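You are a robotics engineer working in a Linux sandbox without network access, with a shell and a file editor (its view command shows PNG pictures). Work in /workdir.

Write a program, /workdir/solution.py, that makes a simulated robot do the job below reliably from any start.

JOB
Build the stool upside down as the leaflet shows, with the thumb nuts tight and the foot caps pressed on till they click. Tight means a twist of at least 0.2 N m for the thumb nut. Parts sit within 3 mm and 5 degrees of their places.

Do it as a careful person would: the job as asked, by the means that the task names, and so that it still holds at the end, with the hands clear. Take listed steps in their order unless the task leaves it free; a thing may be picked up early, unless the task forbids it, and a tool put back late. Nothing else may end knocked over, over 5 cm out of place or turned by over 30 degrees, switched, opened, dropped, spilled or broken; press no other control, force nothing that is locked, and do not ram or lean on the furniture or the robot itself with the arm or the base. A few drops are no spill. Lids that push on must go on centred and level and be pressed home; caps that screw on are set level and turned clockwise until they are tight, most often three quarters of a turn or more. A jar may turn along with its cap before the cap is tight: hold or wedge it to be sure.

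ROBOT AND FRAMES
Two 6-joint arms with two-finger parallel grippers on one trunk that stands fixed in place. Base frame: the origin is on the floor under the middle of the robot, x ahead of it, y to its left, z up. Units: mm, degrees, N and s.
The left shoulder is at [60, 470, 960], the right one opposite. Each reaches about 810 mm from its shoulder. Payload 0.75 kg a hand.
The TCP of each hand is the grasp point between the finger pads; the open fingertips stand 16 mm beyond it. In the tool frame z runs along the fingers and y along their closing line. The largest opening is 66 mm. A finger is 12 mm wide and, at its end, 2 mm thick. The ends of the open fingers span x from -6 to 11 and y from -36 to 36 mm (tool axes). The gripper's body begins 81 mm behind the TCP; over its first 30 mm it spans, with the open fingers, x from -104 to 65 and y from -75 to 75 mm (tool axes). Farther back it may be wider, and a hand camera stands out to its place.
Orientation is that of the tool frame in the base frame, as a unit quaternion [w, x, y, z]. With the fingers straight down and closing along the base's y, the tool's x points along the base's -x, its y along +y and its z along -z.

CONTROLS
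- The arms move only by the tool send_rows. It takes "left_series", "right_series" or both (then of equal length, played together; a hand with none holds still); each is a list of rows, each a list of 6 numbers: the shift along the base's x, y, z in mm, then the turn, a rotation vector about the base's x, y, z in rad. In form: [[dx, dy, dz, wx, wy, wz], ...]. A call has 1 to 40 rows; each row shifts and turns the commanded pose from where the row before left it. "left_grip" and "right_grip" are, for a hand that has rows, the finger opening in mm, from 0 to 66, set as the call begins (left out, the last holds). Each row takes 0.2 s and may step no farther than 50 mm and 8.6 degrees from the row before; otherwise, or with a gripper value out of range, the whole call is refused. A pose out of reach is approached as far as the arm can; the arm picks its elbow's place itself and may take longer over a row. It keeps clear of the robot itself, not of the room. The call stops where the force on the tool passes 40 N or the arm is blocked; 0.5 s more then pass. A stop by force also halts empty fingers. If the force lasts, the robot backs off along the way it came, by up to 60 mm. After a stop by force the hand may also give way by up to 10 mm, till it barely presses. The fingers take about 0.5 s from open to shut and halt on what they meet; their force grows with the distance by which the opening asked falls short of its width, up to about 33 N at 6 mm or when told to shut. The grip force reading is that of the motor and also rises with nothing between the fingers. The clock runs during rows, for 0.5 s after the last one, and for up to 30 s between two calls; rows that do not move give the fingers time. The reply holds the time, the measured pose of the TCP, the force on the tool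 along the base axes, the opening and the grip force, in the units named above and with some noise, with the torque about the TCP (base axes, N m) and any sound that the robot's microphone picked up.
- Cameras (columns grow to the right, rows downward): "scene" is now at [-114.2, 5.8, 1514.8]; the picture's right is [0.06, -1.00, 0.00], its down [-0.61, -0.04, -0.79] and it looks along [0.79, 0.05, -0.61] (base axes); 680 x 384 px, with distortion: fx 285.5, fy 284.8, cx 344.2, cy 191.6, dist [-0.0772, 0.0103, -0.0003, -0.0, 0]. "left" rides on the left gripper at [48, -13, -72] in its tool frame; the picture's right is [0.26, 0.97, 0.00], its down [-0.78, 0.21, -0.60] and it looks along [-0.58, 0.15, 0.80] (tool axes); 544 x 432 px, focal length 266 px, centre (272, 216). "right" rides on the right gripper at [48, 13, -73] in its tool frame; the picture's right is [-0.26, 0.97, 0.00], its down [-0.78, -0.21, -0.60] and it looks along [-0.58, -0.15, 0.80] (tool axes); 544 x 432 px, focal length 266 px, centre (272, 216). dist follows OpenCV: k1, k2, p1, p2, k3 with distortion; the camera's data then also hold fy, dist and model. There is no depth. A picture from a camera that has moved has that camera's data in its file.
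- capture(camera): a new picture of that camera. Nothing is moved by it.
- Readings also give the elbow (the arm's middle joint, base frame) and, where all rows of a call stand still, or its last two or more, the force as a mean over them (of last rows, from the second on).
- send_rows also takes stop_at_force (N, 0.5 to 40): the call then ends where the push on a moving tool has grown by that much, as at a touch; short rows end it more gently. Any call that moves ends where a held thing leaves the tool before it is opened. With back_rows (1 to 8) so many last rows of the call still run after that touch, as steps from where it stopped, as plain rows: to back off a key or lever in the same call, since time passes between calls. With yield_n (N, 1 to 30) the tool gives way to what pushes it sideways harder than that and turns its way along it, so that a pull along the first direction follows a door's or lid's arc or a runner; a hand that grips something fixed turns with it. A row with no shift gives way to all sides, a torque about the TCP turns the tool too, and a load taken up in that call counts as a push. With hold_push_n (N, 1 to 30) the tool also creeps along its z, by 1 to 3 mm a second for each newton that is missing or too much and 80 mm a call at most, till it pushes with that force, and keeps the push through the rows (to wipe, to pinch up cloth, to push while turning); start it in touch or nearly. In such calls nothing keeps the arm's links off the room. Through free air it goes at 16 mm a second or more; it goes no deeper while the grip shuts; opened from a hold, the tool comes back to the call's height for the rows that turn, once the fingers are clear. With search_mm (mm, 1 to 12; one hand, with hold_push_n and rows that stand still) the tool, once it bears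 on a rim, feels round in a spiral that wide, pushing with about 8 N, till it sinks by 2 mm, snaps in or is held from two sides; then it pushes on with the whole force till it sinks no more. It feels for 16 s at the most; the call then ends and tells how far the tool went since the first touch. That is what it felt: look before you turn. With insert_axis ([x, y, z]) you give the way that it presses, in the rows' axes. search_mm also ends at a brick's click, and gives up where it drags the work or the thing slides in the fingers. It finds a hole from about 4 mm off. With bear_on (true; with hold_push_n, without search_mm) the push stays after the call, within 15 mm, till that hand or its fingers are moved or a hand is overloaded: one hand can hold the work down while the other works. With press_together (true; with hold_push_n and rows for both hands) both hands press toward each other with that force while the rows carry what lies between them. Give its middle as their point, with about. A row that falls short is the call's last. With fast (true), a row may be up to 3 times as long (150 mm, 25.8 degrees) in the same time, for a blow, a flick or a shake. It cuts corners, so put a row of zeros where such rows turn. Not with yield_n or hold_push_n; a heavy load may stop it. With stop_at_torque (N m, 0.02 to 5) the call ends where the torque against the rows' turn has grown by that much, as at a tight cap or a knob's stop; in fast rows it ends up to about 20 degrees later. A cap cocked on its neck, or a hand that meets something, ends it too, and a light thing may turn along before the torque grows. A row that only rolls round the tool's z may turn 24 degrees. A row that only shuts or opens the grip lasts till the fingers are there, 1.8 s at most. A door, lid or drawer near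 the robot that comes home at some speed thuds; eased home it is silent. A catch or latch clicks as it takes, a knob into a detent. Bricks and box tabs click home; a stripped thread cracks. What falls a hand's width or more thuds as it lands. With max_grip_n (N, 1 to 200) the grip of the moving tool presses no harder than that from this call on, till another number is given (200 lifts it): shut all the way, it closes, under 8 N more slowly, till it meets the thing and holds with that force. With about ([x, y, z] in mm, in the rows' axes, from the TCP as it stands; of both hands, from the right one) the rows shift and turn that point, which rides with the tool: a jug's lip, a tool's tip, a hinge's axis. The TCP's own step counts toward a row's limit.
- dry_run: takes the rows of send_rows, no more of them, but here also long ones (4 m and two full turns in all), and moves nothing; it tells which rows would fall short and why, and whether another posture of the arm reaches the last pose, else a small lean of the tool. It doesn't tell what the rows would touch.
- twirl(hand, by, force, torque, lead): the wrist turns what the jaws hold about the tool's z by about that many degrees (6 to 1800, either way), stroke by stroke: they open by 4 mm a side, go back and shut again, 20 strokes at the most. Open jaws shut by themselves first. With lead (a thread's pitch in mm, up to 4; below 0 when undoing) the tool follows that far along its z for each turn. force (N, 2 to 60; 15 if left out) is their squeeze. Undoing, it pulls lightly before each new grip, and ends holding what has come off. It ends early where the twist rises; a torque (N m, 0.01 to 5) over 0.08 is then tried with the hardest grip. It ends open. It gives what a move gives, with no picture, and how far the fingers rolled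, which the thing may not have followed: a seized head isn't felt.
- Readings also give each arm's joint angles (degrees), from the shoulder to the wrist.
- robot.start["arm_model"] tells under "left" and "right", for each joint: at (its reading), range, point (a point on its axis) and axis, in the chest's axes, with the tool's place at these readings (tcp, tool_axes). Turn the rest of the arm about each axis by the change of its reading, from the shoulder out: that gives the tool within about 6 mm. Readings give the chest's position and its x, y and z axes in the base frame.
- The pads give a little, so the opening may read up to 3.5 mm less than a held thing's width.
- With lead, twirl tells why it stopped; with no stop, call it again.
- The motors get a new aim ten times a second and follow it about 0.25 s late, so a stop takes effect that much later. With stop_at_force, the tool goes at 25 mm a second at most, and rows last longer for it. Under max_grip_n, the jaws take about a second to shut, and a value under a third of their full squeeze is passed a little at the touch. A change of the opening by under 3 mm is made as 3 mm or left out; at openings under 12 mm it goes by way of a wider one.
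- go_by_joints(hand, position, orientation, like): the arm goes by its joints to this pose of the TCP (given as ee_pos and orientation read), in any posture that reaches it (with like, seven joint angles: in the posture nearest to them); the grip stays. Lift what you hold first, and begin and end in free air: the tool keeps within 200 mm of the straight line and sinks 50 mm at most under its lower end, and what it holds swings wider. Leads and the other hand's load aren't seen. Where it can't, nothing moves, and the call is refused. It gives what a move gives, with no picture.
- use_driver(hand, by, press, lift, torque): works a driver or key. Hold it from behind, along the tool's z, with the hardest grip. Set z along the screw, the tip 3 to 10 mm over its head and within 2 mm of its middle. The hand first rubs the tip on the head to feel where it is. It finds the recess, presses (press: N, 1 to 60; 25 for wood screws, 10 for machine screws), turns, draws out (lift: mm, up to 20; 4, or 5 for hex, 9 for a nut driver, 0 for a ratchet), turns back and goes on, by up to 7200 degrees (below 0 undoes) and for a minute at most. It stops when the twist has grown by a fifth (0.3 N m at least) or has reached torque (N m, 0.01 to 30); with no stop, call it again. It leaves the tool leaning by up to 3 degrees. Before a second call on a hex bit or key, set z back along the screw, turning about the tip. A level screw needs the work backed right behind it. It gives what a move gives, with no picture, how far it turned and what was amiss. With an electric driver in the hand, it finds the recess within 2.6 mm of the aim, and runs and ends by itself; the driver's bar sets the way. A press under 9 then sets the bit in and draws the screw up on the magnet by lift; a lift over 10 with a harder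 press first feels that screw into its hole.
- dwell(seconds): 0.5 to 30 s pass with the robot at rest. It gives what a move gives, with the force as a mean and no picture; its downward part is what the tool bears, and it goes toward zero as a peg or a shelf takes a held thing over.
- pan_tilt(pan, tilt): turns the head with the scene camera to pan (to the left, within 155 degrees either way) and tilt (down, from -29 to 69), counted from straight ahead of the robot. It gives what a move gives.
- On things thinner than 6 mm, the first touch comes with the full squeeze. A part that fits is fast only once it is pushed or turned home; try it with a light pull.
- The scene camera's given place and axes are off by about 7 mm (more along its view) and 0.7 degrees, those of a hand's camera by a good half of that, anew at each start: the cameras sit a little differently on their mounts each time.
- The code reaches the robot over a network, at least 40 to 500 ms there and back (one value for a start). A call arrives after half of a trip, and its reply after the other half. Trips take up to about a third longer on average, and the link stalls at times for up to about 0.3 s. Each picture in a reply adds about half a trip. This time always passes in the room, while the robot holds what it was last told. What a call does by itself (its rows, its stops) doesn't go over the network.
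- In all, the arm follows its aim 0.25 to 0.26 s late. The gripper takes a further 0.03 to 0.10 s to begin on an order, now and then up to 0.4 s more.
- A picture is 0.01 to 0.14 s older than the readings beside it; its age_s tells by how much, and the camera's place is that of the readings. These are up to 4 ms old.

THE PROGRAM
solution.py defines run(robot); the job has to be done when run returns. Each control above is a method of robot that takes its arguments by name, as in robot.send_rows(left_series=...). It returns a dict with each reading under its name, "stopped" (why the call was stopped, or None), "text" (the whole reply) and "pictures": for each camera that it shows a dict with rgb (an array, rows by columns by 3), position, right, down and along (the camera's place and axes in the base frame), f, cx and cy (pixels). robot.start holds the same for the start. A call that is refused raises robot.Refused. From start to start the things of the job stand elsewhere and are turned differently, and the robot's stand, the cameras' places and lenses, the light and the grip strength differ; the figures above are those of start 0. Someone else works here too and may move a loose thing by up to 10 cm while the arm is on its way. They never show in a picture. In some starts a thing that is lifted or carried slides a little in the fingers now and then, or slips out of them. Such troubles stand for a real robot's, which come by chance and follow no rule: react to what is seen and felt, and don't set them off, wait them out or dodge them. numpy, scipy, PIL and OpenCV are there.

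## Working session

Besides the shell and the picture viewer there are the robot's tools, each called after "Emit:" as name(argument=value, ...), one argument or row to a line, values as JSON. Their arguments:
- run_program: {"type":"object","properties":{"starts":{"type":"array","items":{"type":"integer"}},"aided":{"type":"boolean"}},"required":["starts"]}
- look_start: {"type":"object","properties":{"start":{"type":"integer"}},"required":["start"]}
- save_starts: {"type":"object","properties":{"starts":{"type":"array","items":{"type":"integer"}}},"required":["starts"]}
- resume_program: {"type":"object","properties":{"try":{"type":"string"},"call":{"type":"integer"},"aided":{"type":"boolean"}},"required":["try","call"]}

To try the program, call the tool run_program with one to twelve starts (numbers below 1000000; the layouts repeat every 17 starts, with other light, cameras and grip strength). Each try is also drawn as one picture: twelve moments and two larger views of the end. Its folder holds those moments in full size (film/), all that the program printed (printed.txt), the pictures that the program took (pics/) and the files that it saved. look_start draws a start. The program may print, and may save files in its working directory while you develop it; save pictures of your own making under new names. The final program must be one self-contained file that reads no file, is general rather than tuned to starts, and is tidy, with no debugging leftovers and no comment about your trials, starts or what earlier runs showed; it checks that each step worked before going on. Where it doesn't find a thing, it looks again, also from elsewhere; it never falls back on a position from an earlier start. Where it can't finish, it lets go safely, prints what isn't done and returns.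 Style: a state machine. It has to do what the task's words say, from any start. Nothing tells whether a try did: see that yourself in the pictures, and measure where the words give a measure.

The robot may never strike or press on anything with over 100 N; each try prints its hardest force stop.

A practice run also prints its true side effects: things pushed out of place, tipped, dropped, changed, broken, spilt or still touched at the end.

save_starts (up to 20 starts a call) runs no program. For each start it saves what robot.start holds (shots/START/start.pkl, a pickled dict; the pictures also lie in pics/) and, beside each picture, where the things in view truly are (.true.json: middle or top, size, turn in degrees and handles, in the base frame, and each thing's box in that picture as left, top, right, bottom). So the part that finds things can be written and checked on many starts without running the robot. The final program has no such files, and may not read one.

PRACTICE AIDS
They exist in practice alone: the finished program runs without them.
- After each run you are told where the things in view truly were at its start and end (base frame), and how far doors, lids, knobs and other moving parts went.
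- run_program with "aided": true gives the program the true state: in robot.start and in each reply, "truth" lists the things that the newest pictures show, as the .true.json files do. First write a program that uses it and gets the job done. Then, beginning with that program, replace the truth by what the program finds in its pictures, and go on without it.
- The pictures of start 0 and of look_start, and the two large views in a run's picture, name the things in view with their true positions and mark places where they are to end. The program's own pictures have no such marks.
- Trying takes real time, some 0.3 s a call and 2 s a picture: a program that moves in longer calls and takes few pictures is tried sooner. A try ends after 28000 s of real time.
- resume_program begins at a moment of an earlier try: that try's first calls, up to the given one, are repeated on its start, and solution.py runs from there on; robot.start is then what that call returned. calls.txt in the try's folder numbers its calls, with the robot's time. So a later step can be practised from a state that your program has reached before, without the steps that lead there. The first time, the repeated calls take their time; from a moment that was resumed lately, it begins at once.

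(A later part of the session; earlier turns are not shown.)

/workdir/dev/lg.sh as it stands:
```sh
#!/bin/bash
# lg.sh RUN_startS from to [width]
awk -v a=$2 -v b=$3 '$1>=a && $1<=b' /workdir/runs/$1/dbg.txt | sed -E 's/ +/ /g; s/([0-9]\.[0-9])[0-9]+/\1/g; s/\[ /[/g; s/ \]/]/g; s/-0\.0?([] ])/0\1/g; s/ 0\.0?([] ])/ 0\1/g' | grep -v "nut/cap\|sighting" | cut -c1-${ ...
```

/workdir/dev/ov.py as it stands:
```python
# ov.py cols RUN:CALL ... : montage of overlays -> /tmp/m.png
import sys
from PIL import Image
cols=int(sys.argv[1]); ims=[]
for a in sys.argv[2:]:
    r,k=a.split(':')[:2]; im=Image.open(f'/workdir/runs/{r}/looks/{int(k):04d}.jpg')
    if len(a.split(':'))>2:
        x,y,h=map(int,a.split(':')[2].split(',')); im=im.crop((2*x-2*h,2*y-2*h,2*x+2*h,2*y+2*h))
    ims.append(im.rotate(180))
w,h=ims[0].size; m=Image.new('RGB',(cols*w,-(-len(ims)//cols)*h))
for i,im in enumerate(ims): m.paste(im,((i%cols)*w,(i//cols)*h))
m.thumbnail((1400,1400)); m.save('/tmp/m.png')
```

View /tmp/m.png

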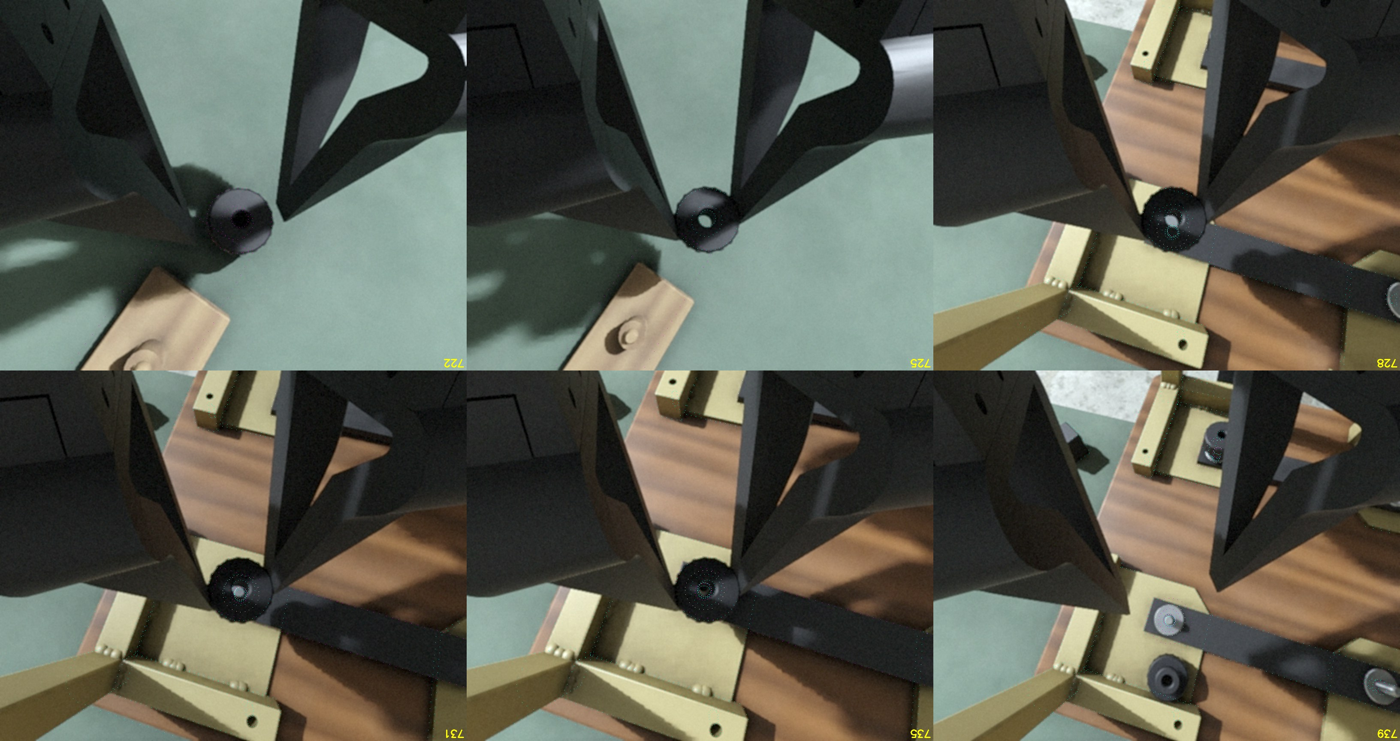

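```bash
cd /workdir; dev/lg.sh 027_start1 685 779 190 | grep -v "follow\|nudge\|route\|direct" | sed -E 's/(seat|leg|stra|wash|cap) [0-9.]+ //g' | cut -c1-150 | head -80
```

```text
 687 939.4 >> send_rows ['stopped in row 6 (left hand): the torque grew by the amount asked; the commanded pose is now the measured one']
 689 941.6 STROKE 22 turned 18 twist 0.1 width 25.1 height 0.9 miss [0.8 0.6 1.8]
 691 945.2 >> send_rows ['stopped in row 6 (left hand): the torque grew by the amount asked; the commanded pose is now the measured one']
 693 947.3 STROKE 23 turned 17 twist 0.3 width 25.1 height 0.8 miss [1.4 0.9 1.2]
 696 951.1 === CHOOSE cpu 81 22:51:05
 696 951.1 === PICK cpu 82 22:51:06
 696 951.1 PICK nut [266.5 -326.1 738.6] right cost 5.1 tilt 25 to [489.2 18.5 770.8] slot
 699 960.0 gone nut [266.5 -326.1 738.6] 0 -0.0
 699 960.0 look r [-0.5 -2.0 -0.3 0 0.1 -0.1] nut 0.0
 699 960.0 UPSET PICK Upset('the nut is not where it was')
 699 960.0 === REGROUP cpu 82 22:51:11
 703 964.4 look r [0.0 -0.6 0 0 0 0] wash 0.9
 703 964.4 === CHOOSE cpu 82 22:51:13
 703 964.4 === SEARCH cpu 82 22:51:13
 705 967.8 found again washer board [385.1 -234.9 739.0] -> washer board [387.8 -232.5 738.6] 0 0.4 0.9 0.7
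 705 967.8 overlook nut 0.3 nut 0 nut 0.3 cap 0.3
 707 971.4 new nut [276.2 -406.8 738.6] -0 0.5
 707 971.4 look r [0.6 0 0.2 0 0 0] nut 0.5
 707 971.4 === CHOOSE cpu 83 22:51:19
 707 971.4 === PICK cpu 84 22:51:20
 707 971.4 PICK nut [276.2 -406.7 738.6] right cost 5.2 tilt 25 to [489.0 18.6 770.7] slot
 709 976.0 look r [0.2 0 0.1 0 0 0] nut 0.6
 711 977.8 look r [-0.5 0 0 0 0 0] nut 0.5
 713 979.3 look r [0.1 -0.2 0 0 0 0] nut 0.6
 718 984.8 gripped nut 24.8 23.1 [0.5 0.2 0.1 -0.2 0.6 -0.2]
 720 986.6 in hand 0.3 -> 0.5 [-0.4 -2.7 5.4 6.3 4.8 3.7]
 720 986.6 look r [0. 0 0. 0 0. 0] nut 0.6 | held 0.6 [-0.7 -3.0 6.0 7.0 4.0 4.]
 720 986.6 === FIT cpu 85 22:51:30
 723 999.0 in hand 0.2 -> 0.5 [0 1.3 -6.1 -1.9 -8.7 -0.4]
 723 999.0 look r [0.0 0 -0.2 0.1 0 0.0] nut 0.2 | held 0.2 [0.1 0 -0.1 0 -0.2 0]
 725 1000.8 in hand 0.2 -> 0.5 [2.5 1.0 -5.9 -0.6 -0.1 -0.2]
 725 1000.8 look r [0.1 0.1 0.3 0 0 0] nut 0.2 | held 0.2 [0.0 0 -0.4 0 -0.2 0]
 727 1002.1 in hand 0.1 -> 0.5 [-0.6 0 -5.5 1.4 -9.7 0.8]
 727 1002.1 look r [0.0 0 0.0 0 0 0] nut 0.1 | held 0.1 [0. 0 0. 0 0 0]
 727 1002.1 UPSET FIT Upset('the nut is not seen clearly in the hand')
 727 1002.1 === REGROUP cpu 86 22:51:45
 728 1002.1 in hand 0.3 -> 0.5 [0.8 -0.1 -4.3 2.4 -5.0 1.4]
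 728 1002.1 look r [0 0 0 0 0 0] nut 0.6 | held 0.6 [0.7 0.1 -6.1 2.0 -6.4 1.1]
 728 1002.1 === SET_DOWN cpu 87 22:51:47
 731 1014.3 in hand 0.2 -> 0.3 [-0.5 0.3 3.7 -3.2 3.0 -1.2]
 731 1014.3 look r [0 0 -0.1 -0.1 0 0] nut 0.3 nut 0.2 | held 0.2 [-0.2 0 0 0 -0.3 -0.2]
 732 1016.5 lower [-0.1 -1.4 4.6 -0.2 0.1 0] pent [0 0 0] F [-0.8 -0.6 0.8]
 733 1017.4 lower [0.7 0.4 -0.5 -0.4 0.3 -0.3] pent [-0.4 -0.3 -1.5] F [-2.9 -3.6 3.]
 734 1018.4 lower [1.0 1.1 -0.7 -0.1 0.2 -0.4] pent [-1.4 -0.9 -1.6] F [1.2 0 6.8]
 735 1019.4 lower [1.0 1.5 -0.7 0 0.2 -0.5] pent [-2.7 -1.8 -3.0] F [2.8 1.9 8.3]
 739 1023.3 look r [-0.1 -0.1 0 0 0 0] nut 0.4 nut 0.2 nut 0.5
 739 1023.3 === CHOOSE cpu 88 22:52:16
 739 1023.3 === PICK cpu 89 22:52:17
 739 1023.3 PICK nut [420.4 10.0 760.7] left cost 0.6 tilt 5 to [492.6 158.4 770.7] slot
 743 1040.2 look l [-0.1 -0.4 -0.1 0 0 0] nut 0.6 nut 0.6
 745 1042.3 look l [-0.1 0 0.2 0 0. 0] nut 0.6 nut 0.5
 747 1044.1 look l [0.0 0 -0.2 0 0.0 0] nut 0.5 nut 0.4
 749 1047.0 gripped nut 24.6 23.3 [-0.5 0.2 -0.1 0.2 0.2 0.6]
 751 1048.7 in hand 0.4 -> 0.6 [-2.3 1.8 1.4 -6.5 -7.6 -1.0]
 751 1048.7 look l [0 0 0.1 0 0 0] nut 0.6 nut 0.6 | held 0.6 [-2.0 2.0 0.5 -6.3 -7.4 -0.5]
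 751 1048.7 === FIT cpu 91 22:52:35
 753 1051.7 look l [-0.1 0 -0.1 0 0 0] nut 0.5 | held 0.5 [-0.2 0 0.3 0.2 0.4 0.1]
 755 1053.9 in hand 0.5 -> 0.6 [-3.5 -0.2 2.8 2.2 -6.8 -0.1]
 755 1053.9 look l [0.0 -0.2 0.2 0 0 0] nut 0.5 | held 0.5 [0 -0.1 0.2 0.5 0.2 0.1]
 756 1053.9 in hand 0.5 -> 0.5 [-6.6 -0.8 1.2 3.9 -20.3 0.7]
 756 1053.9 look l [0 0 0 0 0 0] nut 0.5 | held 0.5 [-0.1 0 0.2 0.3 0 0]
 756 1053.9 feel [-1.5 0.2 4.7 0.9 -0.1 0.3] pent [0.5 0 0]
 757 1056.0 feel [1.0 0 3.5 1. 0 0.2] pent [-0.1 -0.1 0]
 758 1057.0 feel [0.2 -0.3 2.4 0.8 0 0.4] pent [-0.2 0.2 -0.3]
 759 1058.0 feel [-0.3 -0.4 -3.2 1.1 0.3 0.3] pent [0 0 -1.]
 760 1058.0 in hand 0.5 -> 0.6 [-3.1 -0.4 2.2 2.5 -6.2 0.7]
 760 1058.0 look l [0 0.1 0 0 0 0] nut 0.7 | held 0.6 [-3.2 -0.4 2.3 2.7 -6.4 0.6]
 760 1058.0 entered [-3.9 0.1 3.2] 8.0
 763 1060.8 look l [0 0 -0.3 0 0 0.0] nut 0.5 | held 0.5 [0 0 -0.1 0 -0.2 -0.1]
 765 1063.5 in hand 0.4 -> 0.4 [0.8 -0.1 -0.6 0.6 1.1 0.8]
 765 1063.5 look l [-0.2 0 0 0 0 0] nut 0.4 | held 0.4 [0.0 0 0.0 0 0.2 0]
 766 1063.5 look l [0.0 0 0.0 0 0 0.] nut 0.5 | held 0.5 [0 0 0.0 -0.1 0 -0.1]
 766 1063.5 feel [0 -0.6 8.7 0 -0.1 0.1] pent [0.1 -0.3 0.3]
 767 1065.2 feel [0.1 -0.4 6.0 -0.3 -0.5 -0.1] pent [0.0 0.1 0]
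 768 1066.2 feel [-1.2 1.7 -3.5 -1.1 -1.6 0] pent [-0.4 0.7 -0.1]
 769 1066.2 in hand 0.4 -> 0.4 [1.2 0.6 -0.9 -2.9 2.0 -0.9]
 769 1066.2 look l [0.0 0 0 0 0 0] nut 0.4 | held 0.4 [0.0 0 0 0 -0.2 -0.1]
 769 1066.2 entered [-1.8 1.3 5.6] 1.7
 769 1066.2 lower [-1.8 1.3 -0.3 -1.0 -1.3 0.1] pent [0.3 0.8 0] F [1.3 -1.3 0]
 772 1070.5 === CHECK cpu 94 22:53:11
```

```bash
cd /workdir; dev/lg.sh 027_start4 830 891 190 | grep -v "follow\|nudge\|route\|direct" | sed -E 's/(seat|leg|stra|wash|cap) [0-9.]+ //g' | cut -c1-150 | head -80
```

```text
 830 1506.2 STROKE 35 turned 2 twist 0.4 width 24.9 height 0.4 miss [4.6 4.8 2.7]
 833 1511.4 === CHOOSE cpu 80 23:04:58
 833 1511.4 === PICK cpu 81 23:04:58
 833 1511.4 PICK nut [333.3 -572.0 740.7] right cost 1.2 tilt 5 to [370.8 -148.1 772.5] slot
 835 1518.1 look r [0 0 0.0 0 0. 0] nut 0.6
 837 1520.8 look r [0 -0.2 0.1 0 0 0] nut 0.5
 839 1523.3 look r [0.0 0 0.6 0 0 0] nut 0.4
 840 1525.8 gripped nut 24.4 31.1 [0.9 -1.2 0.2 -0.1 -0.3 -0.7]
 842 1527.9 in hand 0.4 -> 0.4 [0.4 -1.6 1.8 5.6 12.3 0]
 842 1527.9 look r [0. 0 0. 0 0. 0] nut 0.4 | held 0.4 [-1.2 0 0.6 -0.7 0.9 -0.1]
 842 1527.9 === FIT cpu 81 23:05:10
 844 1533.5 look r [-0.6 -0.2 -0.2 0 0.0 -0.1] nut 0.1 nut 0.6 | held 0.6 [-0.9 0 -0.2 0 -2.6 0.3]
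 846 1536.6 look r [-0.5 0 0 0.0 0 0] nut 0 nut 0.7 | held 0.7 [-0.2 0 -0.1 0.1 -2.0 0.1]
 847 1536.6 look r [0 0 0.1 0 0 0.] nut 0 nut 0.7 | held 0.7 [0 0 -0.2 0 -0.7 0.2]
 847 1536.6 feel [-1.0 -0.6 7.1 1.3 -2.5 -0.3] pent [-0.2 -0.2 -0.5]
 848 1539.9 feel [0.8 -0.6 5. 1.3 -2.6 -0.3] pent [0.3 0.4 0]
 849 1541.3 feel [0.3 -0.1 3.8 1.3 -2.6 -0.4] pent [0. 0.4 -0.5]
 850 1542.6 feel [0.3 0 -1.7 1.5 -2.8 -0.3] pent [-0.4 0 -2.7]
 851 1544.0 feel [-0.2 -0.6 -3.6 1.3 -2.6 -0.5] pent [-0.2 0.6 -0.5]
 852 1544.0 look r [0 0 0 0. 0 0] nut 0 nut 0.7 | held 0.7 [0 0 0 0 -0.2 0]
 852 1544.0 entered [0 -0.4 5.8] 3.3
 852 1544.0 lower [0 -0.4 -0.1 1.6 -2.9 -0.5] pent [-0.6 0.6 -0.5] F [0. 0.1 0.9]
 855 1550.1 === CHECK cpu 83 23:05:30
 856 1550.1 look r [0 0 0.4 0.1 0 -0.1] nut 0.1 nut 0 nut 0.0
 856 1550.1 CHECK nut 0 [-0.7 -0.3 5.8 0 0 0.2]
 858 1556.9 look r [0.0 -0.5 0 0 0 0] nut 0.2 nut 0.1 wash 0.0
 858 1556.9 CHECK again nut 0.2 [-1.1 2.2 4.6 -1.5 0 0]
 860 1567.2 found again washer board [445.2 -352.0 741.1] -> washer board [446.9 -352.7 740.6] -1 0.4 0.9 0.6
 860 1567.2 look r [-0.3 0.1 -0.1 0 0.0 0] nut 0 nut 0.0
 860 1567.2 CHECK again nut 0 [-1.1 2.2 4.6 -1.5 0 0]
 860 1567.2 UPSET CHECK Upset('the nut does not sit right')
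 860 1567.2 === REGROUP cpu 85 23:05:41
 864 1573.5 new nut [412.2 -143.9 762.6] -0 0.6
 864 1573.5 look r [0.2 -0.2 0.4 0 -0.1 0] nut 0.5 nut 0.1 nut 0.7
 864 1573.5 === CHOOSE cpu 85 23:05:45
 864 1573.5 === PICK cpu 86 23:05:46
 864 1573.5 PICK nut [576.9 -300.8 740.6] right cost 0.6 tilt 0 to [370.0 -148.2 772.4] slot
 866 1580.3 look r [0.1 0 0.1 0 0 0] nut 0.6
 868 1583.1 look r [0 0 0 0.0 0 0] nut 0.4
 870 1585.7 look r [0.0 0 0.4 0 0 0] nut 0.4
 871 1588.2 gripped nut 24.4 31.0 [-0.9 -0.7 -1.4 -0.2 0.3 0]
 873 1590.3 in hand 0.5 -> 0.4 [0.4 -0.6 0.7 1.6 10.5 0]
 873 1590.3 look r [0. 0 0. 0 0. 0] nut 0.5 | held 0.5 [-0.3 0 0.7 -0.1 0.2 0]
 873 1590.3 === FIT cpu 87 23:05:58
 875 1595.0 look r [0.2 -0.1 0.2 0 0 0] nut 0.6 nut 0.1 nut 0.5 | held 0.6 [-0.7 -0.1 -0.3 0.3 -2.8 0]
 877 1598.3 in hand 0.5 -> 0.5 [-0.3 0.6 -0.4 -2.1 -2.4 0]
 877 1598.3 look r [0.1 0.2 0.3 0 0 0] nut 0.5 nut 0.1 nut 0.5 | held 0.5 [-0.1 0 -0.1 0 -1.0 0.1]
 878 1598.3 look r [0.1 -0.1 -0.2 0 0 0.0] nut 0.5 nut 0.2 nut 0.5 | held 0.5 [-0.1 0 0 0 -0.4 0]
 878 1598.3 feel [1.7 1.4 7.5 0 -1.7 0] pent [0.0 0 0]
 879 1602.0 feel [-0.2 -0.6 5.2 -0.2 -1.4 0] pent [0.1 0.6 -0.4]
 880 1603.3 feel [-0.2 0 5.2 -0.1 -1.5 0] pent [0.5 0.6 -1.9]
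 881 1604.7 feel [1.1 -1.3 -4.3 0.3 -2.1 -0.2] pent [0.0 0 -1.8]
 882 1604.7 sorted again nut -> cap [414.7 -148.3 756.8]
 882 1604.7 look r [-0.1 0 0 0 0 0.0] nut 0.5 nut 0.1 | held 0.5 [0 0 0.0 0 0.0 -0.2]
 882 1604.7 entered [0.9 -1.8 5.0] 2.1
 882 1604.7 lower [0.9 -1.8 -0.9 0.3 -2.1 0] pent [0.0 0.1 -1.9] F [1.2 0.4 0.9]
 885 1610.9 === CHECK cpu 89 23:06:18
 886 1610.9 look r [0.1 0 0.2 0 0 0] nut 0 nut 0.2 cap 0.2
 886 1610.9 CHECK nut 0 [0.2 0.6 6.0 0 0. 0]
 888 1619.1 look r [0 -0.5 0 0 0 0.0] nut 0.3 nut 0 cap 0.0
 888 1619.1 CHECK again nut 0.3 [0.3 3.2 6.1 -0.2 0.2 -0.3]
 890 1626.7 look r [0.3 0.1 -0.1 0.1 0 -0.1] nut 0.1 nut 0.2 nut 0.1 cap 0.3
 890 1626.7 CHECK again nut 0.1 [0.2 3.1 6.0 -0.3 0.3 -0.3]
 890 1626.7 UPSET CHECK Upset('the nut does not sit right')
 890 1626.7 === REGROUP cpu 91 23:06:30
```

```bash
cd /workdir; python3 dev/ov.py 4 027_start4:839 027_start4:842 027_start4:847 027_start4:852 027_start4:856 027_start4:858 027_start4:870 027_start4:878 027_start4:882 027_start4:886 027_start4:888 027_start4:890
```

```text
(no output)
```

View /tmp/m.png

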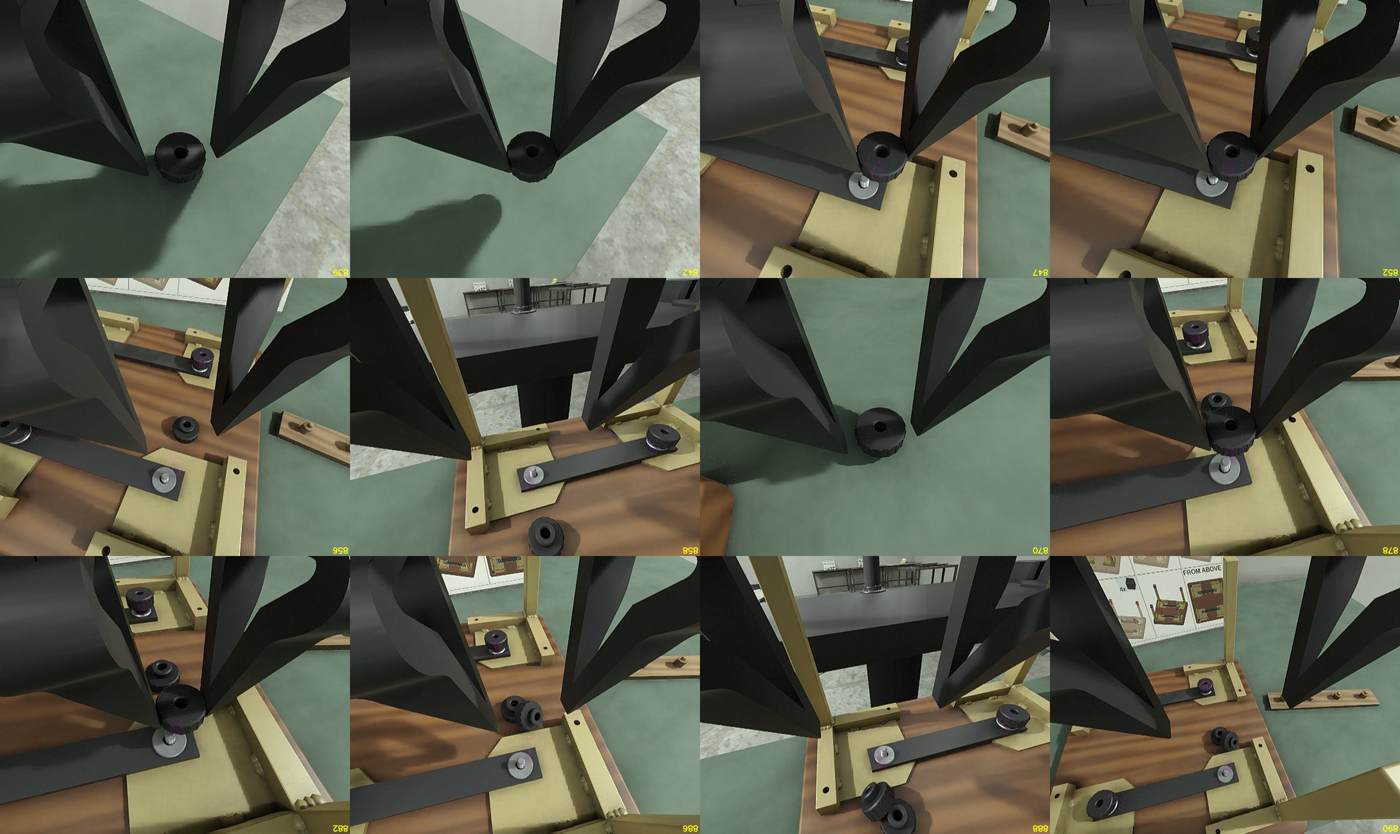

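```bash
cd /workdir; dev/lg.sh 027_start4 790 848 170 | grep  "look\|STROKE\|found\|gone" | cut -c1-170 | head -50
```

```text
 797 1450.8 STROKE 31 turned 20 twist 0.2 width 24.6 height 0.4 miss [3.4 0.1 0.1]
 799 1453.0 look r [0.1 0 0.2 0 0 0] seat 0.1 leg 0.4 stra 0.8 stra 0.7 nut 0.6 wash 0.8 wash 0.6
 806 1464.3 STROKE 32 turned 18 twist 0.2 width 24.6 height 0.5 miss [4.8 1.6 1.5]
 814 1476.7 STROKE 33 turned 20 twist 0.2 width 24.6 height 0.5 miss [4.7 1.7 1.6]
 822 1489.2 STROKE 34 turned 19 twist 0.2 width 24.6 height 0.4 miss [5.9 1.5 1.5]
 830 1506.2 STROKE 35 turned 2 twist 0.4 width 24.9 height 0.4 miss [4.6 4.8 2.7]
 835 1518.1 look r [0 0 0.0 0 0. 0] nut 0.6
 837 1520.8 look r [0 -0.2 0.1 0 0 0] nut 0.5
 839 1523.3 look r [0.0 0 0.6 0 0 0] nut 0.4
 842 1527.9 look r [0. 0 0. 0 0. 0] nut 0.4 | held 0.4 [-1.2 0 0.6 -0.7 0.9 -0.1]
 844 1533.5 look r [-0.6 -0.2 -0.2 0 0.0 -0.1] seat 0 wash 0.6 leg 0 leg 0.3 leg 0 leg 0.3 stra 0 stra 0 nut 0.1 nut 0.6 wash 0.1 | held 0.6 [-0.9 0 -0.2 0 -2.6 0.3]
 846 1536.6 look r [-0.5 0 0 0.0 0 0] seat 0 wash 0.5 leg 0 leg 0.3 leg 0.1 leg 0.4 stra 0 stra 0 nut 0 nut 0.7 wash 0 | held 0.7 [-0.2 0 -0.1 0.1 -2.0 0.1]
 847 1536.6 look r [0 0 0.1 0 0 0.] seat 0 wash 0.4 leg 0 leg 0.3 leg 0 leg 0.3 stra 0 stra 0 nut 0 nut 0.7 wash 0 | held 0.7 [0 0 -0.2 0 -0.7 0.2]
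```

```bash
cd /workdir; for a in "1 308 322" "5 376 390" "8 1378 1392" "8 1452 1466"; do set -- $a; echo "--- start $1"; dev/lg.sh 027_start$1 $2 $3 230 | grep -v "nudge\|direct" | cut -c1-230 | head -22; done
```

```text
--- start 1
 308 403.4 look l [0.1 -0.2 0.1 0 0.0 0] stra 0.2 stra 0.8 cap 0.6
 309 405.3 follow l 4 miss [0 0 0 0 0. 0] F [0.7 0.2 1.5]
 310 405.3 look l [0.2 0 -0.1 0 0.1 0] stra 0.2 stra 0.8 cap 0.6
 311 406.9 follow l 3 miss [0 0 -0.1 0.1 0.1 -0.1] F [1. 0.3 0.9]
 312 406.9 look l [0.1 0.1 0 0 0.0 0] stra 0.3 stra 0.7 cap 0.4
 313 408.6 gripped strap 23.6 22.2 [0.0 -0.4 -1.2 -0.1 0 0.1]
 314 410.6 follow l 6 miss [0.0 -0.1 -0.1 0 0.2 0] F [0.1 -0.2 -4.4]
 315 410.6 look l [0.1 0 0 0 0 0] stra 0.2 stra 0.8 | held 0.7 [0.2 -0.1 0.2 0.5 0.1 0.1]
 315 410.6 === FIT cpu 39 22:34:45
 315 410.6 route l to [491.1 112.4 822.6] q [-39. 50. 56. 1. 73. 52.] length 722 least gap 26.5
 316 413.8 >> send_rows ['stopped in row 4 (left hand): the held thing left the tool; the commanded pose is now the measured one']
 317 414.6 UPSET FIT Upset('stopped in row 4 (left hand): the held thing left the tool; the commanded pose is now the measured one')
 317 414.6 === REGROUP cpu 41 22:34:48
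 320 418.9 follow l 7 miss [0 -0.1 0.3 -0.3 -0.3 0] F [0.3 -0.1 -2.5]
 321 418.9 found again strap [391.0 422.9 752.5] -> strap [387.0 416.8 752.4] -6 0.1 0.6 0.7
 321 418.9 look l [0 0 0 0 0 0] stra 0.7 cap 0.5
 321 418.9 === CHOOSE cpu 41 22:34:52
 321 418.9 === SEARCH cpu 41 22:34:52
 321 418.9 route l to [300. 600. 1060.] q [30. -15. 106. 0 89. 10.] length 405 least gap 62.0
 322 422.5 follow l 11 miss [0.0 -0.1 0.4 -0.2 -0.1 0] F [0.3 -0.4 -1.]
--- start 5
 380 565.5 gripped washer 18.5 32.8 [1.1 -1.2 -0.2 -0.3 0.4 0]
 381 567.5 follow r 6 miss [0 0.1 -0.3 0 0.1 0] F [-0.3 0 -2.2]
 382 567.5 look r [0 0.1 -0.2 0 0.0 0.1] seat 1.0 wash 0.8 nut 0.6 wash 0.7 nut 0.6 | held 0.7 [-0.1 -0.3 -0.5 0 -0.3 0]
 382 567.5 === SET_DOWN cpu 54 22:38:35
 382 567.5 route r to [446.7 -9.2 802.0] q [48. 51. 60. 9. 55. 149.] length 293 least gap 22.0
 383 573.5 >> send_rows ['stopped in row 21 (right hand): the held thing left the tool; the commanded pose is now the measured one']
 384 574.3 UPSET SET_DOWN Upset('stopped in row 21 (right hand): the held thing left the tool; the commanded pose is now the measured one')
 384 574.3 === REGROUP cpu 54 22:38:49
 387 578.7 follow r 7 miss [0 0.1 0 -0.2 -0.1 0] F [1.3 1.4 -1.8]
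 388 578.7 found again washer board [330.3 -236.3 739.9] -> washer board [329.0 -239.3 739.1] -1 0.3 0.9 0.5
 388 578.7 look r [0.0 0.5 -0.6 0 0 0] seat 0.7 wash 0.5 leg 0.6 leg 0.7 stra 0.5 stra 0.4 nut 0.3 wash 0.3 wash 0.8
 388 578.7 === CHOOSE cpu 54 22:38:56
 388 578.7 === SEARCH cpu 54 22:38:56
 388 578.7 route r to [300. -600. 1060.] q [-29. -17. 108. 0 89. -9.] length 783 least gap 29.0
 389 583.9 follow r 19 miss [0.2 -0.4 0.1 -0.3 0.3 0.2] F [2.7 -0.9 1.8]
 390 583.9 found again cap [331.4 322.2 739.] -> cap [333.5 304.3 738.9] -5 0.1 0 0.5
 390 583.9 overlook seat 0.7 wash 0.6 leg 0.6 leg 0.7 leg 0.7 leg 0.6 stra 0.3 stra 0.2 cap 0.4 cap 0.4 cap 0.5 nut 0.7 nut 0.6 wash 0.8 wash 0.6 wash 0.5 nut 0.6
 390 583.9 route l to [445.8 26.2 849.8] q [-45. 48. 55. -12. 66. -131.] length 703 least gap 39.3
--- start 8
1378 2284.2 follow l 4 miss [0 0 -0.4 0.3 0.2 0] F [0.6 0.7 1.9]
1379 2284.2 look l [0.0 0.1 0 0 0 0] cap 0.8
1380 2286.1 follow l 3 miss [0 0 0 -0.1 -0.2 -0.1] F [0.7 -0.2 1.4]
1381 2286.1 look l [0 0 0 0 0 0] cap 0.9
1383 2289.2 gripped cap 21.1 30.8 [-0.4 -0.3 -0.3 0 0.2 0]
1384 2291.5 follow l 7 miss [-0.1 0 0.3 0.1 0 -0.2] F [2.1 0.1 -2.8]
1385 2291.5 look l [0. 0 0. 0 0. 0] cap 0.7 | held 0.7 [0.7 0 -0.2 -0.1 0.2 0]
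1385 2291.5 === FIT cpu 115 23:25:58
1385 2291.5 route l to [580.1 122. 989.4] q [-41. 42. 46. 25. 68. 130.] length 742 least gap 26.3
1386 2295.4 >> send_rows ['stopped in row 12 (left hand): the held thing left the tool; the commanded pose is now the measured one']
1387 2296.3 UPSET FIT Upset('stopped in row 12 (left hand): the held thing left the tool; the commanded pose is now the measured one')
1387 2296.3 === REGROUP cpu 116 23:26:02
1390 2301.1 follow l 7 miss [0 -0.3 0.3 0.1 -0.1 -0.4] F [-0.7 -0.4 -2.]
1391 2301.1 look l [0 0 0 0 0 0] seat 0.9
1391 2301.1 === CHOOSE cpu 116 23:26:05
1391 2301.1 === SEARCH cpu 116 23:26:05
1391 2301.1 route l to [300. 600. 1060.] q [28. -15. 106. 0 89. 8.] length 334 least gap 62.0
1392 2304.4 follow l 10 miss [-0.3 -0.2 0.2 -0.1 0.1 -0.1] F [2.1 0.5 0.9]
--- start 8
1452 2413.0 look l [0.0 0 0.3 0 0 0] cap 0.7
1453 2415.2 follow l 4 miss [0 0 0.1 -0.1 -0.2 0] F [1.8 -0.4 1.4]
1454 2415.2 look l [0.1 -0.1 0.4 0 0 0] cap 0.8
1455 2417.1 follow l 3 miss [0.1 -0.1 0.1 -0.3 0 0.1] F [-0.2 0.7 1.6]
1456 2417.1 look l [0. 0 0.3 0 0 0] cap 0.7
1457 2419.0 gripped cap 20.9 31.3 [-0.5 -0.3 0.5 0 0.2 0.2]
1458 2421.3 follow l 7 miss [0.0 0 -0.1 0 0 0] F [3.2 -0.7 -2.3]
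1459 2421.3 look l [0. 0 0. 0 0. 0] cap 0.8 | held 0.8 [0.9 0 -0.5 2.2 0.2 0.5]
1459 2421.3 === FIT cpu 122 23:27:32
1459 2421.3 route l to [579.8 122.8 989.9] q [-40. 40. 50. 24. 64. 130.] length 677 least gap 25.3
1460 2428.9 >> send_rows ['heard: thud', 'stopped in row 31 (left hand): the held thing left the tool; the commanded pose is now the measured one']
1461 2429.9 UPSET FIT Upset('stopped in row 31 (left hand): the held thing left the tool; the commanded pose is now the measured one')
1461 2429.9 === REGROUP cpu 122 23:27:39
1464 2434.7 follow l 7 miss [0.0 0.1 -0.1 -0.2 0.4 -0.2] F [0.6 -0.2 -1.4]
1465 2434.7 new cap [702.4 289.7 739.5] -2 0.6
1465 2434.7 look l [0 0.1 0 0. 0 0] seat 0.2 nut 0.4 leg 0.5 cap 0.9 cap 0.7
1465 2434.7 === CHOOSE cpu 123 23:27:42
1465 2434.7 === PICK cpu 123 23:27:43
1465 2434.7 PICK cap [282.1 192.7 739.4] left cost 4.4 tilt 0 to [280. 30. 739.5] spot
1465 2434.7 route l to [284.7 194.5 813.4] q [-50. 18. 117. 0 45. -84.] length 441 least gap 17.9
1466 2442.0 follow l 12 miss [0 0 0.1 -0.1 -0.1 -0.3] F [0.7 0 1.4]
```

```bash
cd /workdir; for d in runs/02[3-7]_start*; do n=$(grep -c "PICK .* cost" $d/dbg.txt 2>/dev/null); l=$(grep "UPSET" $d/dbg.txt 2>/dev/null| grep -c "left the tool\|dropped"); s=$(grep "UPSET" $d/dbg.txt 2>/dev/null| grep -c "slipped"); m=$(grep "UPSET" $d/dbg.txt 2>/dev/null| grep -c "not where"); echo "$d picks $n drops $l slips $s moved $m"; done | grep -v "picks 0\|picks  "; cat src/i_room.py
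```

```text
runs/024_start3 picks 9 drops 0 slips 0 moved 0
runs/024_start7 picks 22 drops 0 slips 0 moved 0
runs/025_start0 picks 10 drops 0 slips 0 moved 0
runs/025_start1 picks 8 drops 0 slips 0 moved 2
runs/025_start2 picks 10 drops 0 slips 0 moved 0
runs/025_start3 picks 15 drops 0 slips 0 moved 1
runs/025_start5 picks 11 drops 0 slips 0 moved 1
runs/025_start9 picks 11 drops 1 slips 0 moved 1
runs/027_start1 picks 20 drops 1 slips 0 moved 1
runs/027_start10 picks 15 drops 0 slips 0 moved 0
runs/027_start2 picks 22 drops 0 slips 1 moved 0
runs/027_start4 picks 19 drops 0 slips 0 moved 0
runs/027_start5 picks 14 drops 1 slips 0 moved 0
runs/027_start6 picks 24 drops 0 slips 1 moved 0
runs/027_start7 picks 18 drops 0 slips 0 moved 1
runs/027_start8 picks 27 drops 2 slips 1 moved 0


# ---------------------------------------------------------------- keeping clear

ROBOT = Kind("robot", 0, [(-400, 190, -700, 700, 0, 835), (-60, 135, 400, 540, 835, 1020), (-60, 135, -540, -400, 835, 1020)])
BODY_BEADS = [*((0, y, -97, 19) for y in np.linspace(-58, 58, 7)), (-80, 0, -118, 31), (-42, 0, -120, 26), (35, 0, -103, 22),
              (0, 0, -135, 38), (0, 0, -170, 36), (0, 0, -200, 38)]
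FOREARM_SHARES, FOREARM_RADIUS = np.linspace(0.12, 0.85, 7), 30.0
DETOURS = grid((0, 60, 130, 220), (-90, 0, 90), (0, 40, 90, 150, 220))


def hand_beads(arm, width):
    """Spheres (x, y, z, radius) that fill the hand, in the tool's frame."""
    beads = [*BODY_BEADS, (48, -13 * arm.side, -83, 17)]
    for depth, side in itertools.product((1.3, 4.5, 9, 15, 22, 31, 42, 55, 70), (1, -1)):
        radius = 1.15 + 0.17 * depth
        for x in np.linspace(-1.9 - 0.363 * depth + radius, 8.2 + 0.2 * depth - radius, 3):
            beads.append((x, side * (width / 2 + 0.1 * depth + radius), 16.3 - depth, radius))
    return np.array(beads)


def thing_beads(kind, pose):
    """Spheres that fill a thing at this pose."""
    beads = []
    for box in kind.boxes:
        radius = np.ptp(box, axis=1).min() / 2
        axes = [np.linspace(low + radius, high - radius, math.ceil((high - low - 2 * radius) / 20) + 1) for low, high in box]
        beads += [(*point, radius) for point in pose(grid(*axes))]
    return np.array(beads)


def past_ends(q, margin):
    """Whether a joint is nearer to the end of its range than this."""
    return ~np.all((q > JOINT_LOW + margin) & (q < JOINT_HIGH - margin), -1)


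def awkwardness(q):
    """The cost of a posture: stretched out, with the wrist straight, or near a joint's end."""
    cost = beyond(-q[..., 2], -50, 12) + beyond(-q[..., 2], -28, 1.5) + beyond(-q[..., 4], -35, 7) + beyond(abs(q[..., 3]), 70, 30)
    cost += np.sum(beyond(q, JOINT_HIGH - 16, 4) + beyond(-q, -JOINT_LOW - 16, 4), -1)
    return np.where(np.isnan(cost), np.inf, cost)


class Room:
    """What stands in the way of an arm."""

    def __init__(self, solids, floor=-np.inf):
        self.solids, self.floor = solids, floor

    @staticmethod
    def of(world, without=None):
        standing = [(t.kind, t.place) for t in world.things if t is not without and not isinstance(t.bearer, Arm)]
        return Room([(ROBOT, Pose()), *standing], world.table.place.t[2])

    def gaps(self, points):
        """How far each point is from the nearest thing, 100 mm at most."""
        flat = points.reshape(-1, 3)
        gaps = np.minimum(flat[:, 2] - self.floor, 100)
        for kind, place in self.solids:
            corners = place(kind.corners)
            near = np.arange(len(flat))
            for axis in (2, 1, 0):
                values = flat[near, axis]
                near = near[(values > corners[:, axis].min() - 70) & (values < corners[:, axis].max() + 70)]
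            local = place.inv(flat[near])[:, None]
            out = np.maximum(kind.boxes[..., 0] - local, local - kind.boxes[..., 1])
            gaps[near] = np.minimum(gaps[near], np.min(np.linalg.norm(np.maximum(out, 0), axis=2) + np.minimum(out.max(2), 0), 1))
        return gaps.reshape(points.shape[:-1])

    def crowding(self, points, radii):
        """The cost of spheres lying nearer to things than is safe; the larger ones need more room."""
        want = 1.2 + 0.45 * radii
        short = np.max(1 - (self.gaps(points) - radii) / want, -1)
        return beyond(short, 0, 0.35) + beyond(short, 0.85, 0.05)

    def rate(self, arm, q, beads):
        """The cost of each posture, with the hand and the forearm among the things."""
        cost = awkwardness(q)
        fair = cost < 25
        cost[fair] += self.crowding(*arm_beads(arm, q[fair], beads))
        return cost


def arm_beads(arm, q, beads):
    """The centres and radii of the spheres of the hand and the forearm."""
    links = Links(arm.shoulder, q)
    forearm = links.wrist[..., None, :] + FOREARM_SHARES[:, None] * (links.elbow - links.wrist)[..., None, :]
    return np.concatenate([links.tool(beads[:, :3]), forearm], -2), np.r_[beads[:, 3], np.full(len(FOREARM_SHARES), FOREARM_RADIUS)]


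class Route:
    """A way for an arm from where it is to a posture, by two points at most that are raised or drawn in."""

    def __init__(self, room, arm, goal, beads, upright=None):
        self.room, self.arm, self.beads, self.upright = room, arm, beads, upright
        start, goal = arm.q + arm.errors[OFFSETS], goal + arm.errors[OFFSETS]
        lowest = start[1] if arm.pinned(start) else -np.inf
        highest = max(goal[1], lowest) if arm.pinned(goal) else np.inf
        outs, ins = self._detours(start, lowest, highest), self._detours(goal, lowest, highest)
        leaving, arriving = self._cost(self._between(start, outs, 9)), self._cost(self._between(ins, goal, 9))
        tips = [Links(arm.shoulder, q).tool.t for q in (outs, ins)]
        least = leaving[:, None] + arriving + np.linalg.norm(tips[0][:, None] - tips[1], axis=2)
        best, corners = np.inf, (start, goal)
        for i, j in np.transpose(np.unravel_index(np.argsort(least, axis=None)[:400], least.shape)):
            if least[i, j] > 0.8 * best:
                break
            cost = leaving[i] + arriving[j] + self._cost(self._between(outs[i], ins[j], self._count(outs[i], ins[j], 3.0)))
            if cost < best:
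                best, corners = cost, (start, outs[i], ins[j], goal)
        path = np.vstack([self._between(a, b, self._count(a, b, 1.0)) for a, b in zip(corners, corners[1:])])
        self.q = np.array(arm.within_strength(path - arm.errors[OFFSETS])) + arm.errors[OFFSETS]
        self.steps, self.gaps = self._measure(self.q)

    def _detours(self, q, lowest, highest):
        shoulder = self.arm.shoulder
        tool = Links(shoulder, q).tool
        shifts = DETOURS[1:] @ about(2, heading(shoulder - tool.t)).T
        found = solve_joints(shoulder, Pose(np.tile(tool.r, (len(shifts), 1, 1)), tool.t + shifts), q)
        found = with_shoulder_at(shoulder, found, np.clip(found[:, 1], lowest, highest))
        found = found[awkwardness(found) < 12 + awkwardness(q)]
        return np.vstack([q, found[np.unique((found / 2).round(), axis=0, return_index=True)[1]]])

    @staticmethod
    def _count(a, b, degrees):
        return int(np.max(abs(b - a) * (1, 1, 1, 0.5, 0.5, 0.3)) / degrees) + 3

    def _between(self, a, b, count):
        """Postures from a to b, with the wrist turned so that what has to stay upright does."""
        q = a[..., None, :] + np.linspace(0, 1, count)[:, None] * (b - a)[..., None, :]
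        if self.upright is None:
            return q
        links = Links(self.arm.shoulder, q)
        up = links.tool.r @ self.upright
        righting = unit(np.cross(up, Z)) * np.arccos(np.minimum(up[..., 2:], 1))
        r = turn(righting.reshape(-1, 3)).reshape(links.tool.r.shape) @ links.tool.r
        righted = solve_joints(self.arm.shoulder, Pose(r, links.wrist + HAND * r[..., 2]), q)
        return np.where(np.isnan(righted), q, righted)

    def _measure(self, q):
        points, radii = arm_beads(self.arm, q, self.beads)
        return np.linalg.norm(np.diff(points, axis=-3), axis=-1).max(-1), np.min(self.room.gaps(points) - radii, -1)

    def _cost(self, q):
        steps, gaps = self._measure(q)
        readings = q - self.arm.errors[OFFSETS]
        danger = beyond(-gaps, -30, 10) + 8 * beyond(-gaps, -10, 3) + 0.2 * awkwardness(readings) + 100 * past_ends(readings, 6)
        beyond_strength = np.maximum(-np.diff(q[..., 1]), 0) * self.arm.pinned(q[..., 1:, :])
        return np.sum(steps * (1 + (danger[..., 1:] + danger[..., :-1]) / 2) + 2000 * beyond_strength, -1)

    def path(self, fastest):
        """The joint readings for each row: slow near things and at both ends."""
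        way = np.r_[0, np.cumsum(self.steps)]
        speed = np.clip(10 + 0.9 * ndimage.minimum_filter1d(self.gaps, 9), 12, fastest)
        speed = np.minimum(speed, 5 + np.sqrt(22 * np.minimum(way, way[-1] - way)))
        times = np.r_[0, np.cumsum(2 * self.steps / (speed[1:] + speed[:-1]))]
        marks = np.linspace(0, times[-1], int(times[-1]) + 2)[1:]
        return list(np.transpose([np.interp(marks, times, angles) for angles in self.q.T]) - self.arm.errors[OFFSETS])
```

```bash
cd /workdir; dev/lg.sh 027_start4 640 830 170 | grep  "look\|STROKE\|found\|gone\|===\|strokes" | cut -c1-130 | tail -52
```

```text
 657 1181.7 look r [0 0.1 0.2 0 0 0] seat 0.8 leg 0.8 leg 0.5 leg 0.8 stra 0.4 stra 0.5 nut 0.7 wash 0.8 wash 0.4 wash 0.4 | held 
 660 1187.6 === CHECK cpu 74 22:52:00
 661 1187.6 look r [-0.1 0 -0.1 0 0.0 0] seat 0.6 leg 0.6 leg 0.8 leg 0.6 leg 0.8 stra 0.4 stra 0.6 nut 0.5 wash 0.3 wash 0.8
 661 1187.6 === CHOOSE cpu 75 22:52:01
 661 1187.6 === TIGHTEN cpu 75 22:52:01
 661 1187.6 strokes 2.6 right tilt 5 100
 663 1192.4 look r [0.1 0 0.3 0 0 0] seat 0.8 leg 0.4 leg 0.7 leg 0.7 leg 0.7 stra 0.7 stra 0.6 nut 0.6 nut 0.4 wash 0.6
 666 1198.0 look r [-0.1 0 0 0 0 0] seat 0.2 leg 0.5 stra 0.7 stra 0.7 nut 0.6 wash 1.0 wash 0.5
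 670 1205.6 STROKE 0 turned 99 twist 0.1 width 24.6 height 6.4 miss [1.5 2.5 -4.9]
 672 1211.2 STROKE 1 turned 98 twist 0 width 24.6 height 6.1 miss [0.8 -0.3 0.5]
 676 1219.2 STROKE 2 turned 99 twist 0 width 24.6 height 5.9 miss [-0.4 -1.3 2.3]
 678 1224.7 STROKE 3 turned 98 twist 0 width 24.9 height 5.6 miss [-0.4 -1.1 1.4]
 680 1227.5 look r [-0.1 0.1 0.5 0 0 0] seat 0.2 leg 0.5 stra 0.7 stra 0.4 nut 0.7 wash 0.8 wash 0.6
 685 1236.6 STROKE 4 turned 100 twist 0 width 24.6 height 5.6 miss [0.4 -0.6 2.3]
 687 1242.0 STROKE 5 turned 98 twist 0 width 24.4 height 5.3 miss [0.2 -0.7 0.8]
 692 1251.4 STROKE 6 turned 99 twist 0 width 24.6 height 5.0 miss [-0.4 -0.8 2.1]
 694 1257.0 STROKE 7 turned 98 twist 0.1 width 24.6 height 4.7 miss [-0.2 -0.7 1.2]
 696 1259.8 look r [-0.1 -0.1 0.4 0 0 0] seat 0.2 leg 0.4 stra 0.8 stra 0.5 nut 0.7 wash 0.9 wash 0.6
 699 1266.0 STROKE 8 turned 99 twist 0 width 24.9 height 4.4 miss [0.6 -0.4 1.8]
 701 1271.7 STROKE 9 turned 99 twist 0 width 24.6 height 4.1 miss [-1.2 -1.5 1.1]
 703 1277.2 STROKE 10 turned 98 twist 0 width 24.4 height 3.8 miss [0 0.3 0.7]
 705 1282.6 STROKE 11 turned 99 twist 0 width 24.4 height 3.5 miss [-0.2 -0.1 1.6]
 707 1285.4 look r [-0.2 -0.2 0.5 0 0 0] seat 0.2 leg 0.4 stra 0.8 stra 0.6 nut 0.7 wash 0.8 wash 0.6
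 710 1291.6 STROKE 12 turned 99 twist 0 width 24.6 height 3.3 miss [0.6 -0.1 2.5]
 712 1297.0 STROKE 13 turned 99 twist 0 width 24.9 height 3.0 miss [-1.8 0.6 -0.1]
 714 1302.6 STROKE 14 turned 99 twist 0 width 24.6 height 2.7 miss [-0.5 -0.6 0.2]
 716 1308.0 STROKE 15 turned 98 twist 0 width 24.4 height 2.4 miss [-0.9 0.1 0.9]
 718 1310.8 look r [-0.3 -0.2 0.4 -0.1 0 0] seat 0.2 leg 0.4 stra 0.8 stra 0.7 nut 0.6 wash 0.8 wash 0.6
 719 1314.5 STROKE 16 turned 99 twist 0 width 24.4 height 2.1 miss [-0.7 0.2 1.6]
 721 1320.2 STROKE 17 turned 99 twist 0 width 24.6 height 1.8 miss [-0.6 0.7 1.3]
 727 1331.0 STROKE 18 turned 99 twist 0.1 width 24.9 height 1.5 miss [-0.9 0.8 2.4]
 729 1336.5 STROKE 19 turned 98 twist 0 width 24.4 height 1.3 miss [0.2 -0.8 0.5]
 731 1339.3 look r [-0.4 -0.1 0.3 0 0 0] seat 0.2 leg 0.4 stra 0.7 stra 0.6 nut 0.6 wash 0.8 wash 0.6
 732 1343.1 STROKE 20 turned 99 twist 0 width 24.4 height 1.0 miss [0.2 -0.3 1.0]
 734 1348.7 STROKE 21 turned 98 twist 0.2 width 24.4 height 0.7 miss [-0.2 -0.3 1.4]
 741 1360.5 STROKE 22 turned 19 twist 0.2 width 24.9 height 0.5 miss [1.1 -1.1 3.0]
 745 1367.8 STROKE 23 turned 19 twist 0.2 width 24.6 height 0.4 miss [0.6 -0.8 1.6]
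 747 1369.7 look r [-0.3 -0.4 0.1 0 0 0] seat 0.2 leg 0.4 stra 0.7 stra 0.8 nut 0.6 wash 0.9 wash 0.6
 752 1378.4 STROKE 24 turned 19 twist 0.1 width 24.9 height 0.5 miss [1.3 0.5 2.6]
 756 1385.7 STROKE 25 turned 19 twist 0.2 width 24.9 height 0.4 miss [1.0 -0.4 1.4]
 764 1398.0 STROKE 26 turned 18 twist 0.2 width 24.6 height 0.4 miss [1.4 0 1.9]
 768 1405.5 STROKE 27 turned 18 twist 0.2 width 24.9 height 0.3 miss [1.8 -0.3 1.2]
 770 1407.2 look r [-0.2 -0.1 0.3 0 0 0] seat 0.2 leg 0.4 stra 0.7 stra 0.5 nut 0.6 wash 0.9 wash 0.5
 777 1418.5 STROKE 28 turned 19 twist 0.1 width 24.6 height 0.5 miss [2.9 0.1 2.1]
 781 1425.8 STROKE 29 turned 18 twist 0.2 width 24.6 height 0.5 miss [1.2 0.7 0.8]
 789 1438.3 STROKE 30 turned 18 twist 0.2 width 24.9 height 0.4 miss [2.7 -0.1 1.4]
 797 1450.8 STROKE 31 turned 20 twist 0.2 width 24.6 height 0.4 miss [3.4 0.1 0.1]
 799 1453.0 look r [0.1 0 0.2 0 0 0] seat 0.1 leg 0.4 stra 0.8 stra 0.7 nut 0.6 wash 0.8 wash 0.6
 806 1464.3 STROKE 32 turned 18 twist 0.2 width 24.6 height 0.5 miss [4.8 1.6 1.5]
 814 1476.7 STROKE 33 turned 20 twist 0.2 width 24.6 height 0.5 miss [4.7 1.7 1.6]
 822 1489.2 STROKE 34 turned 19 twist 0.2 width 24.6 height 0.4 miss [5.9 1.5 1.5]
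 830 1506.2 STROKE 35 turned 2 twist 0.4 width 24.9 height 0.4 miss [4.6 4.8 2.7]
```

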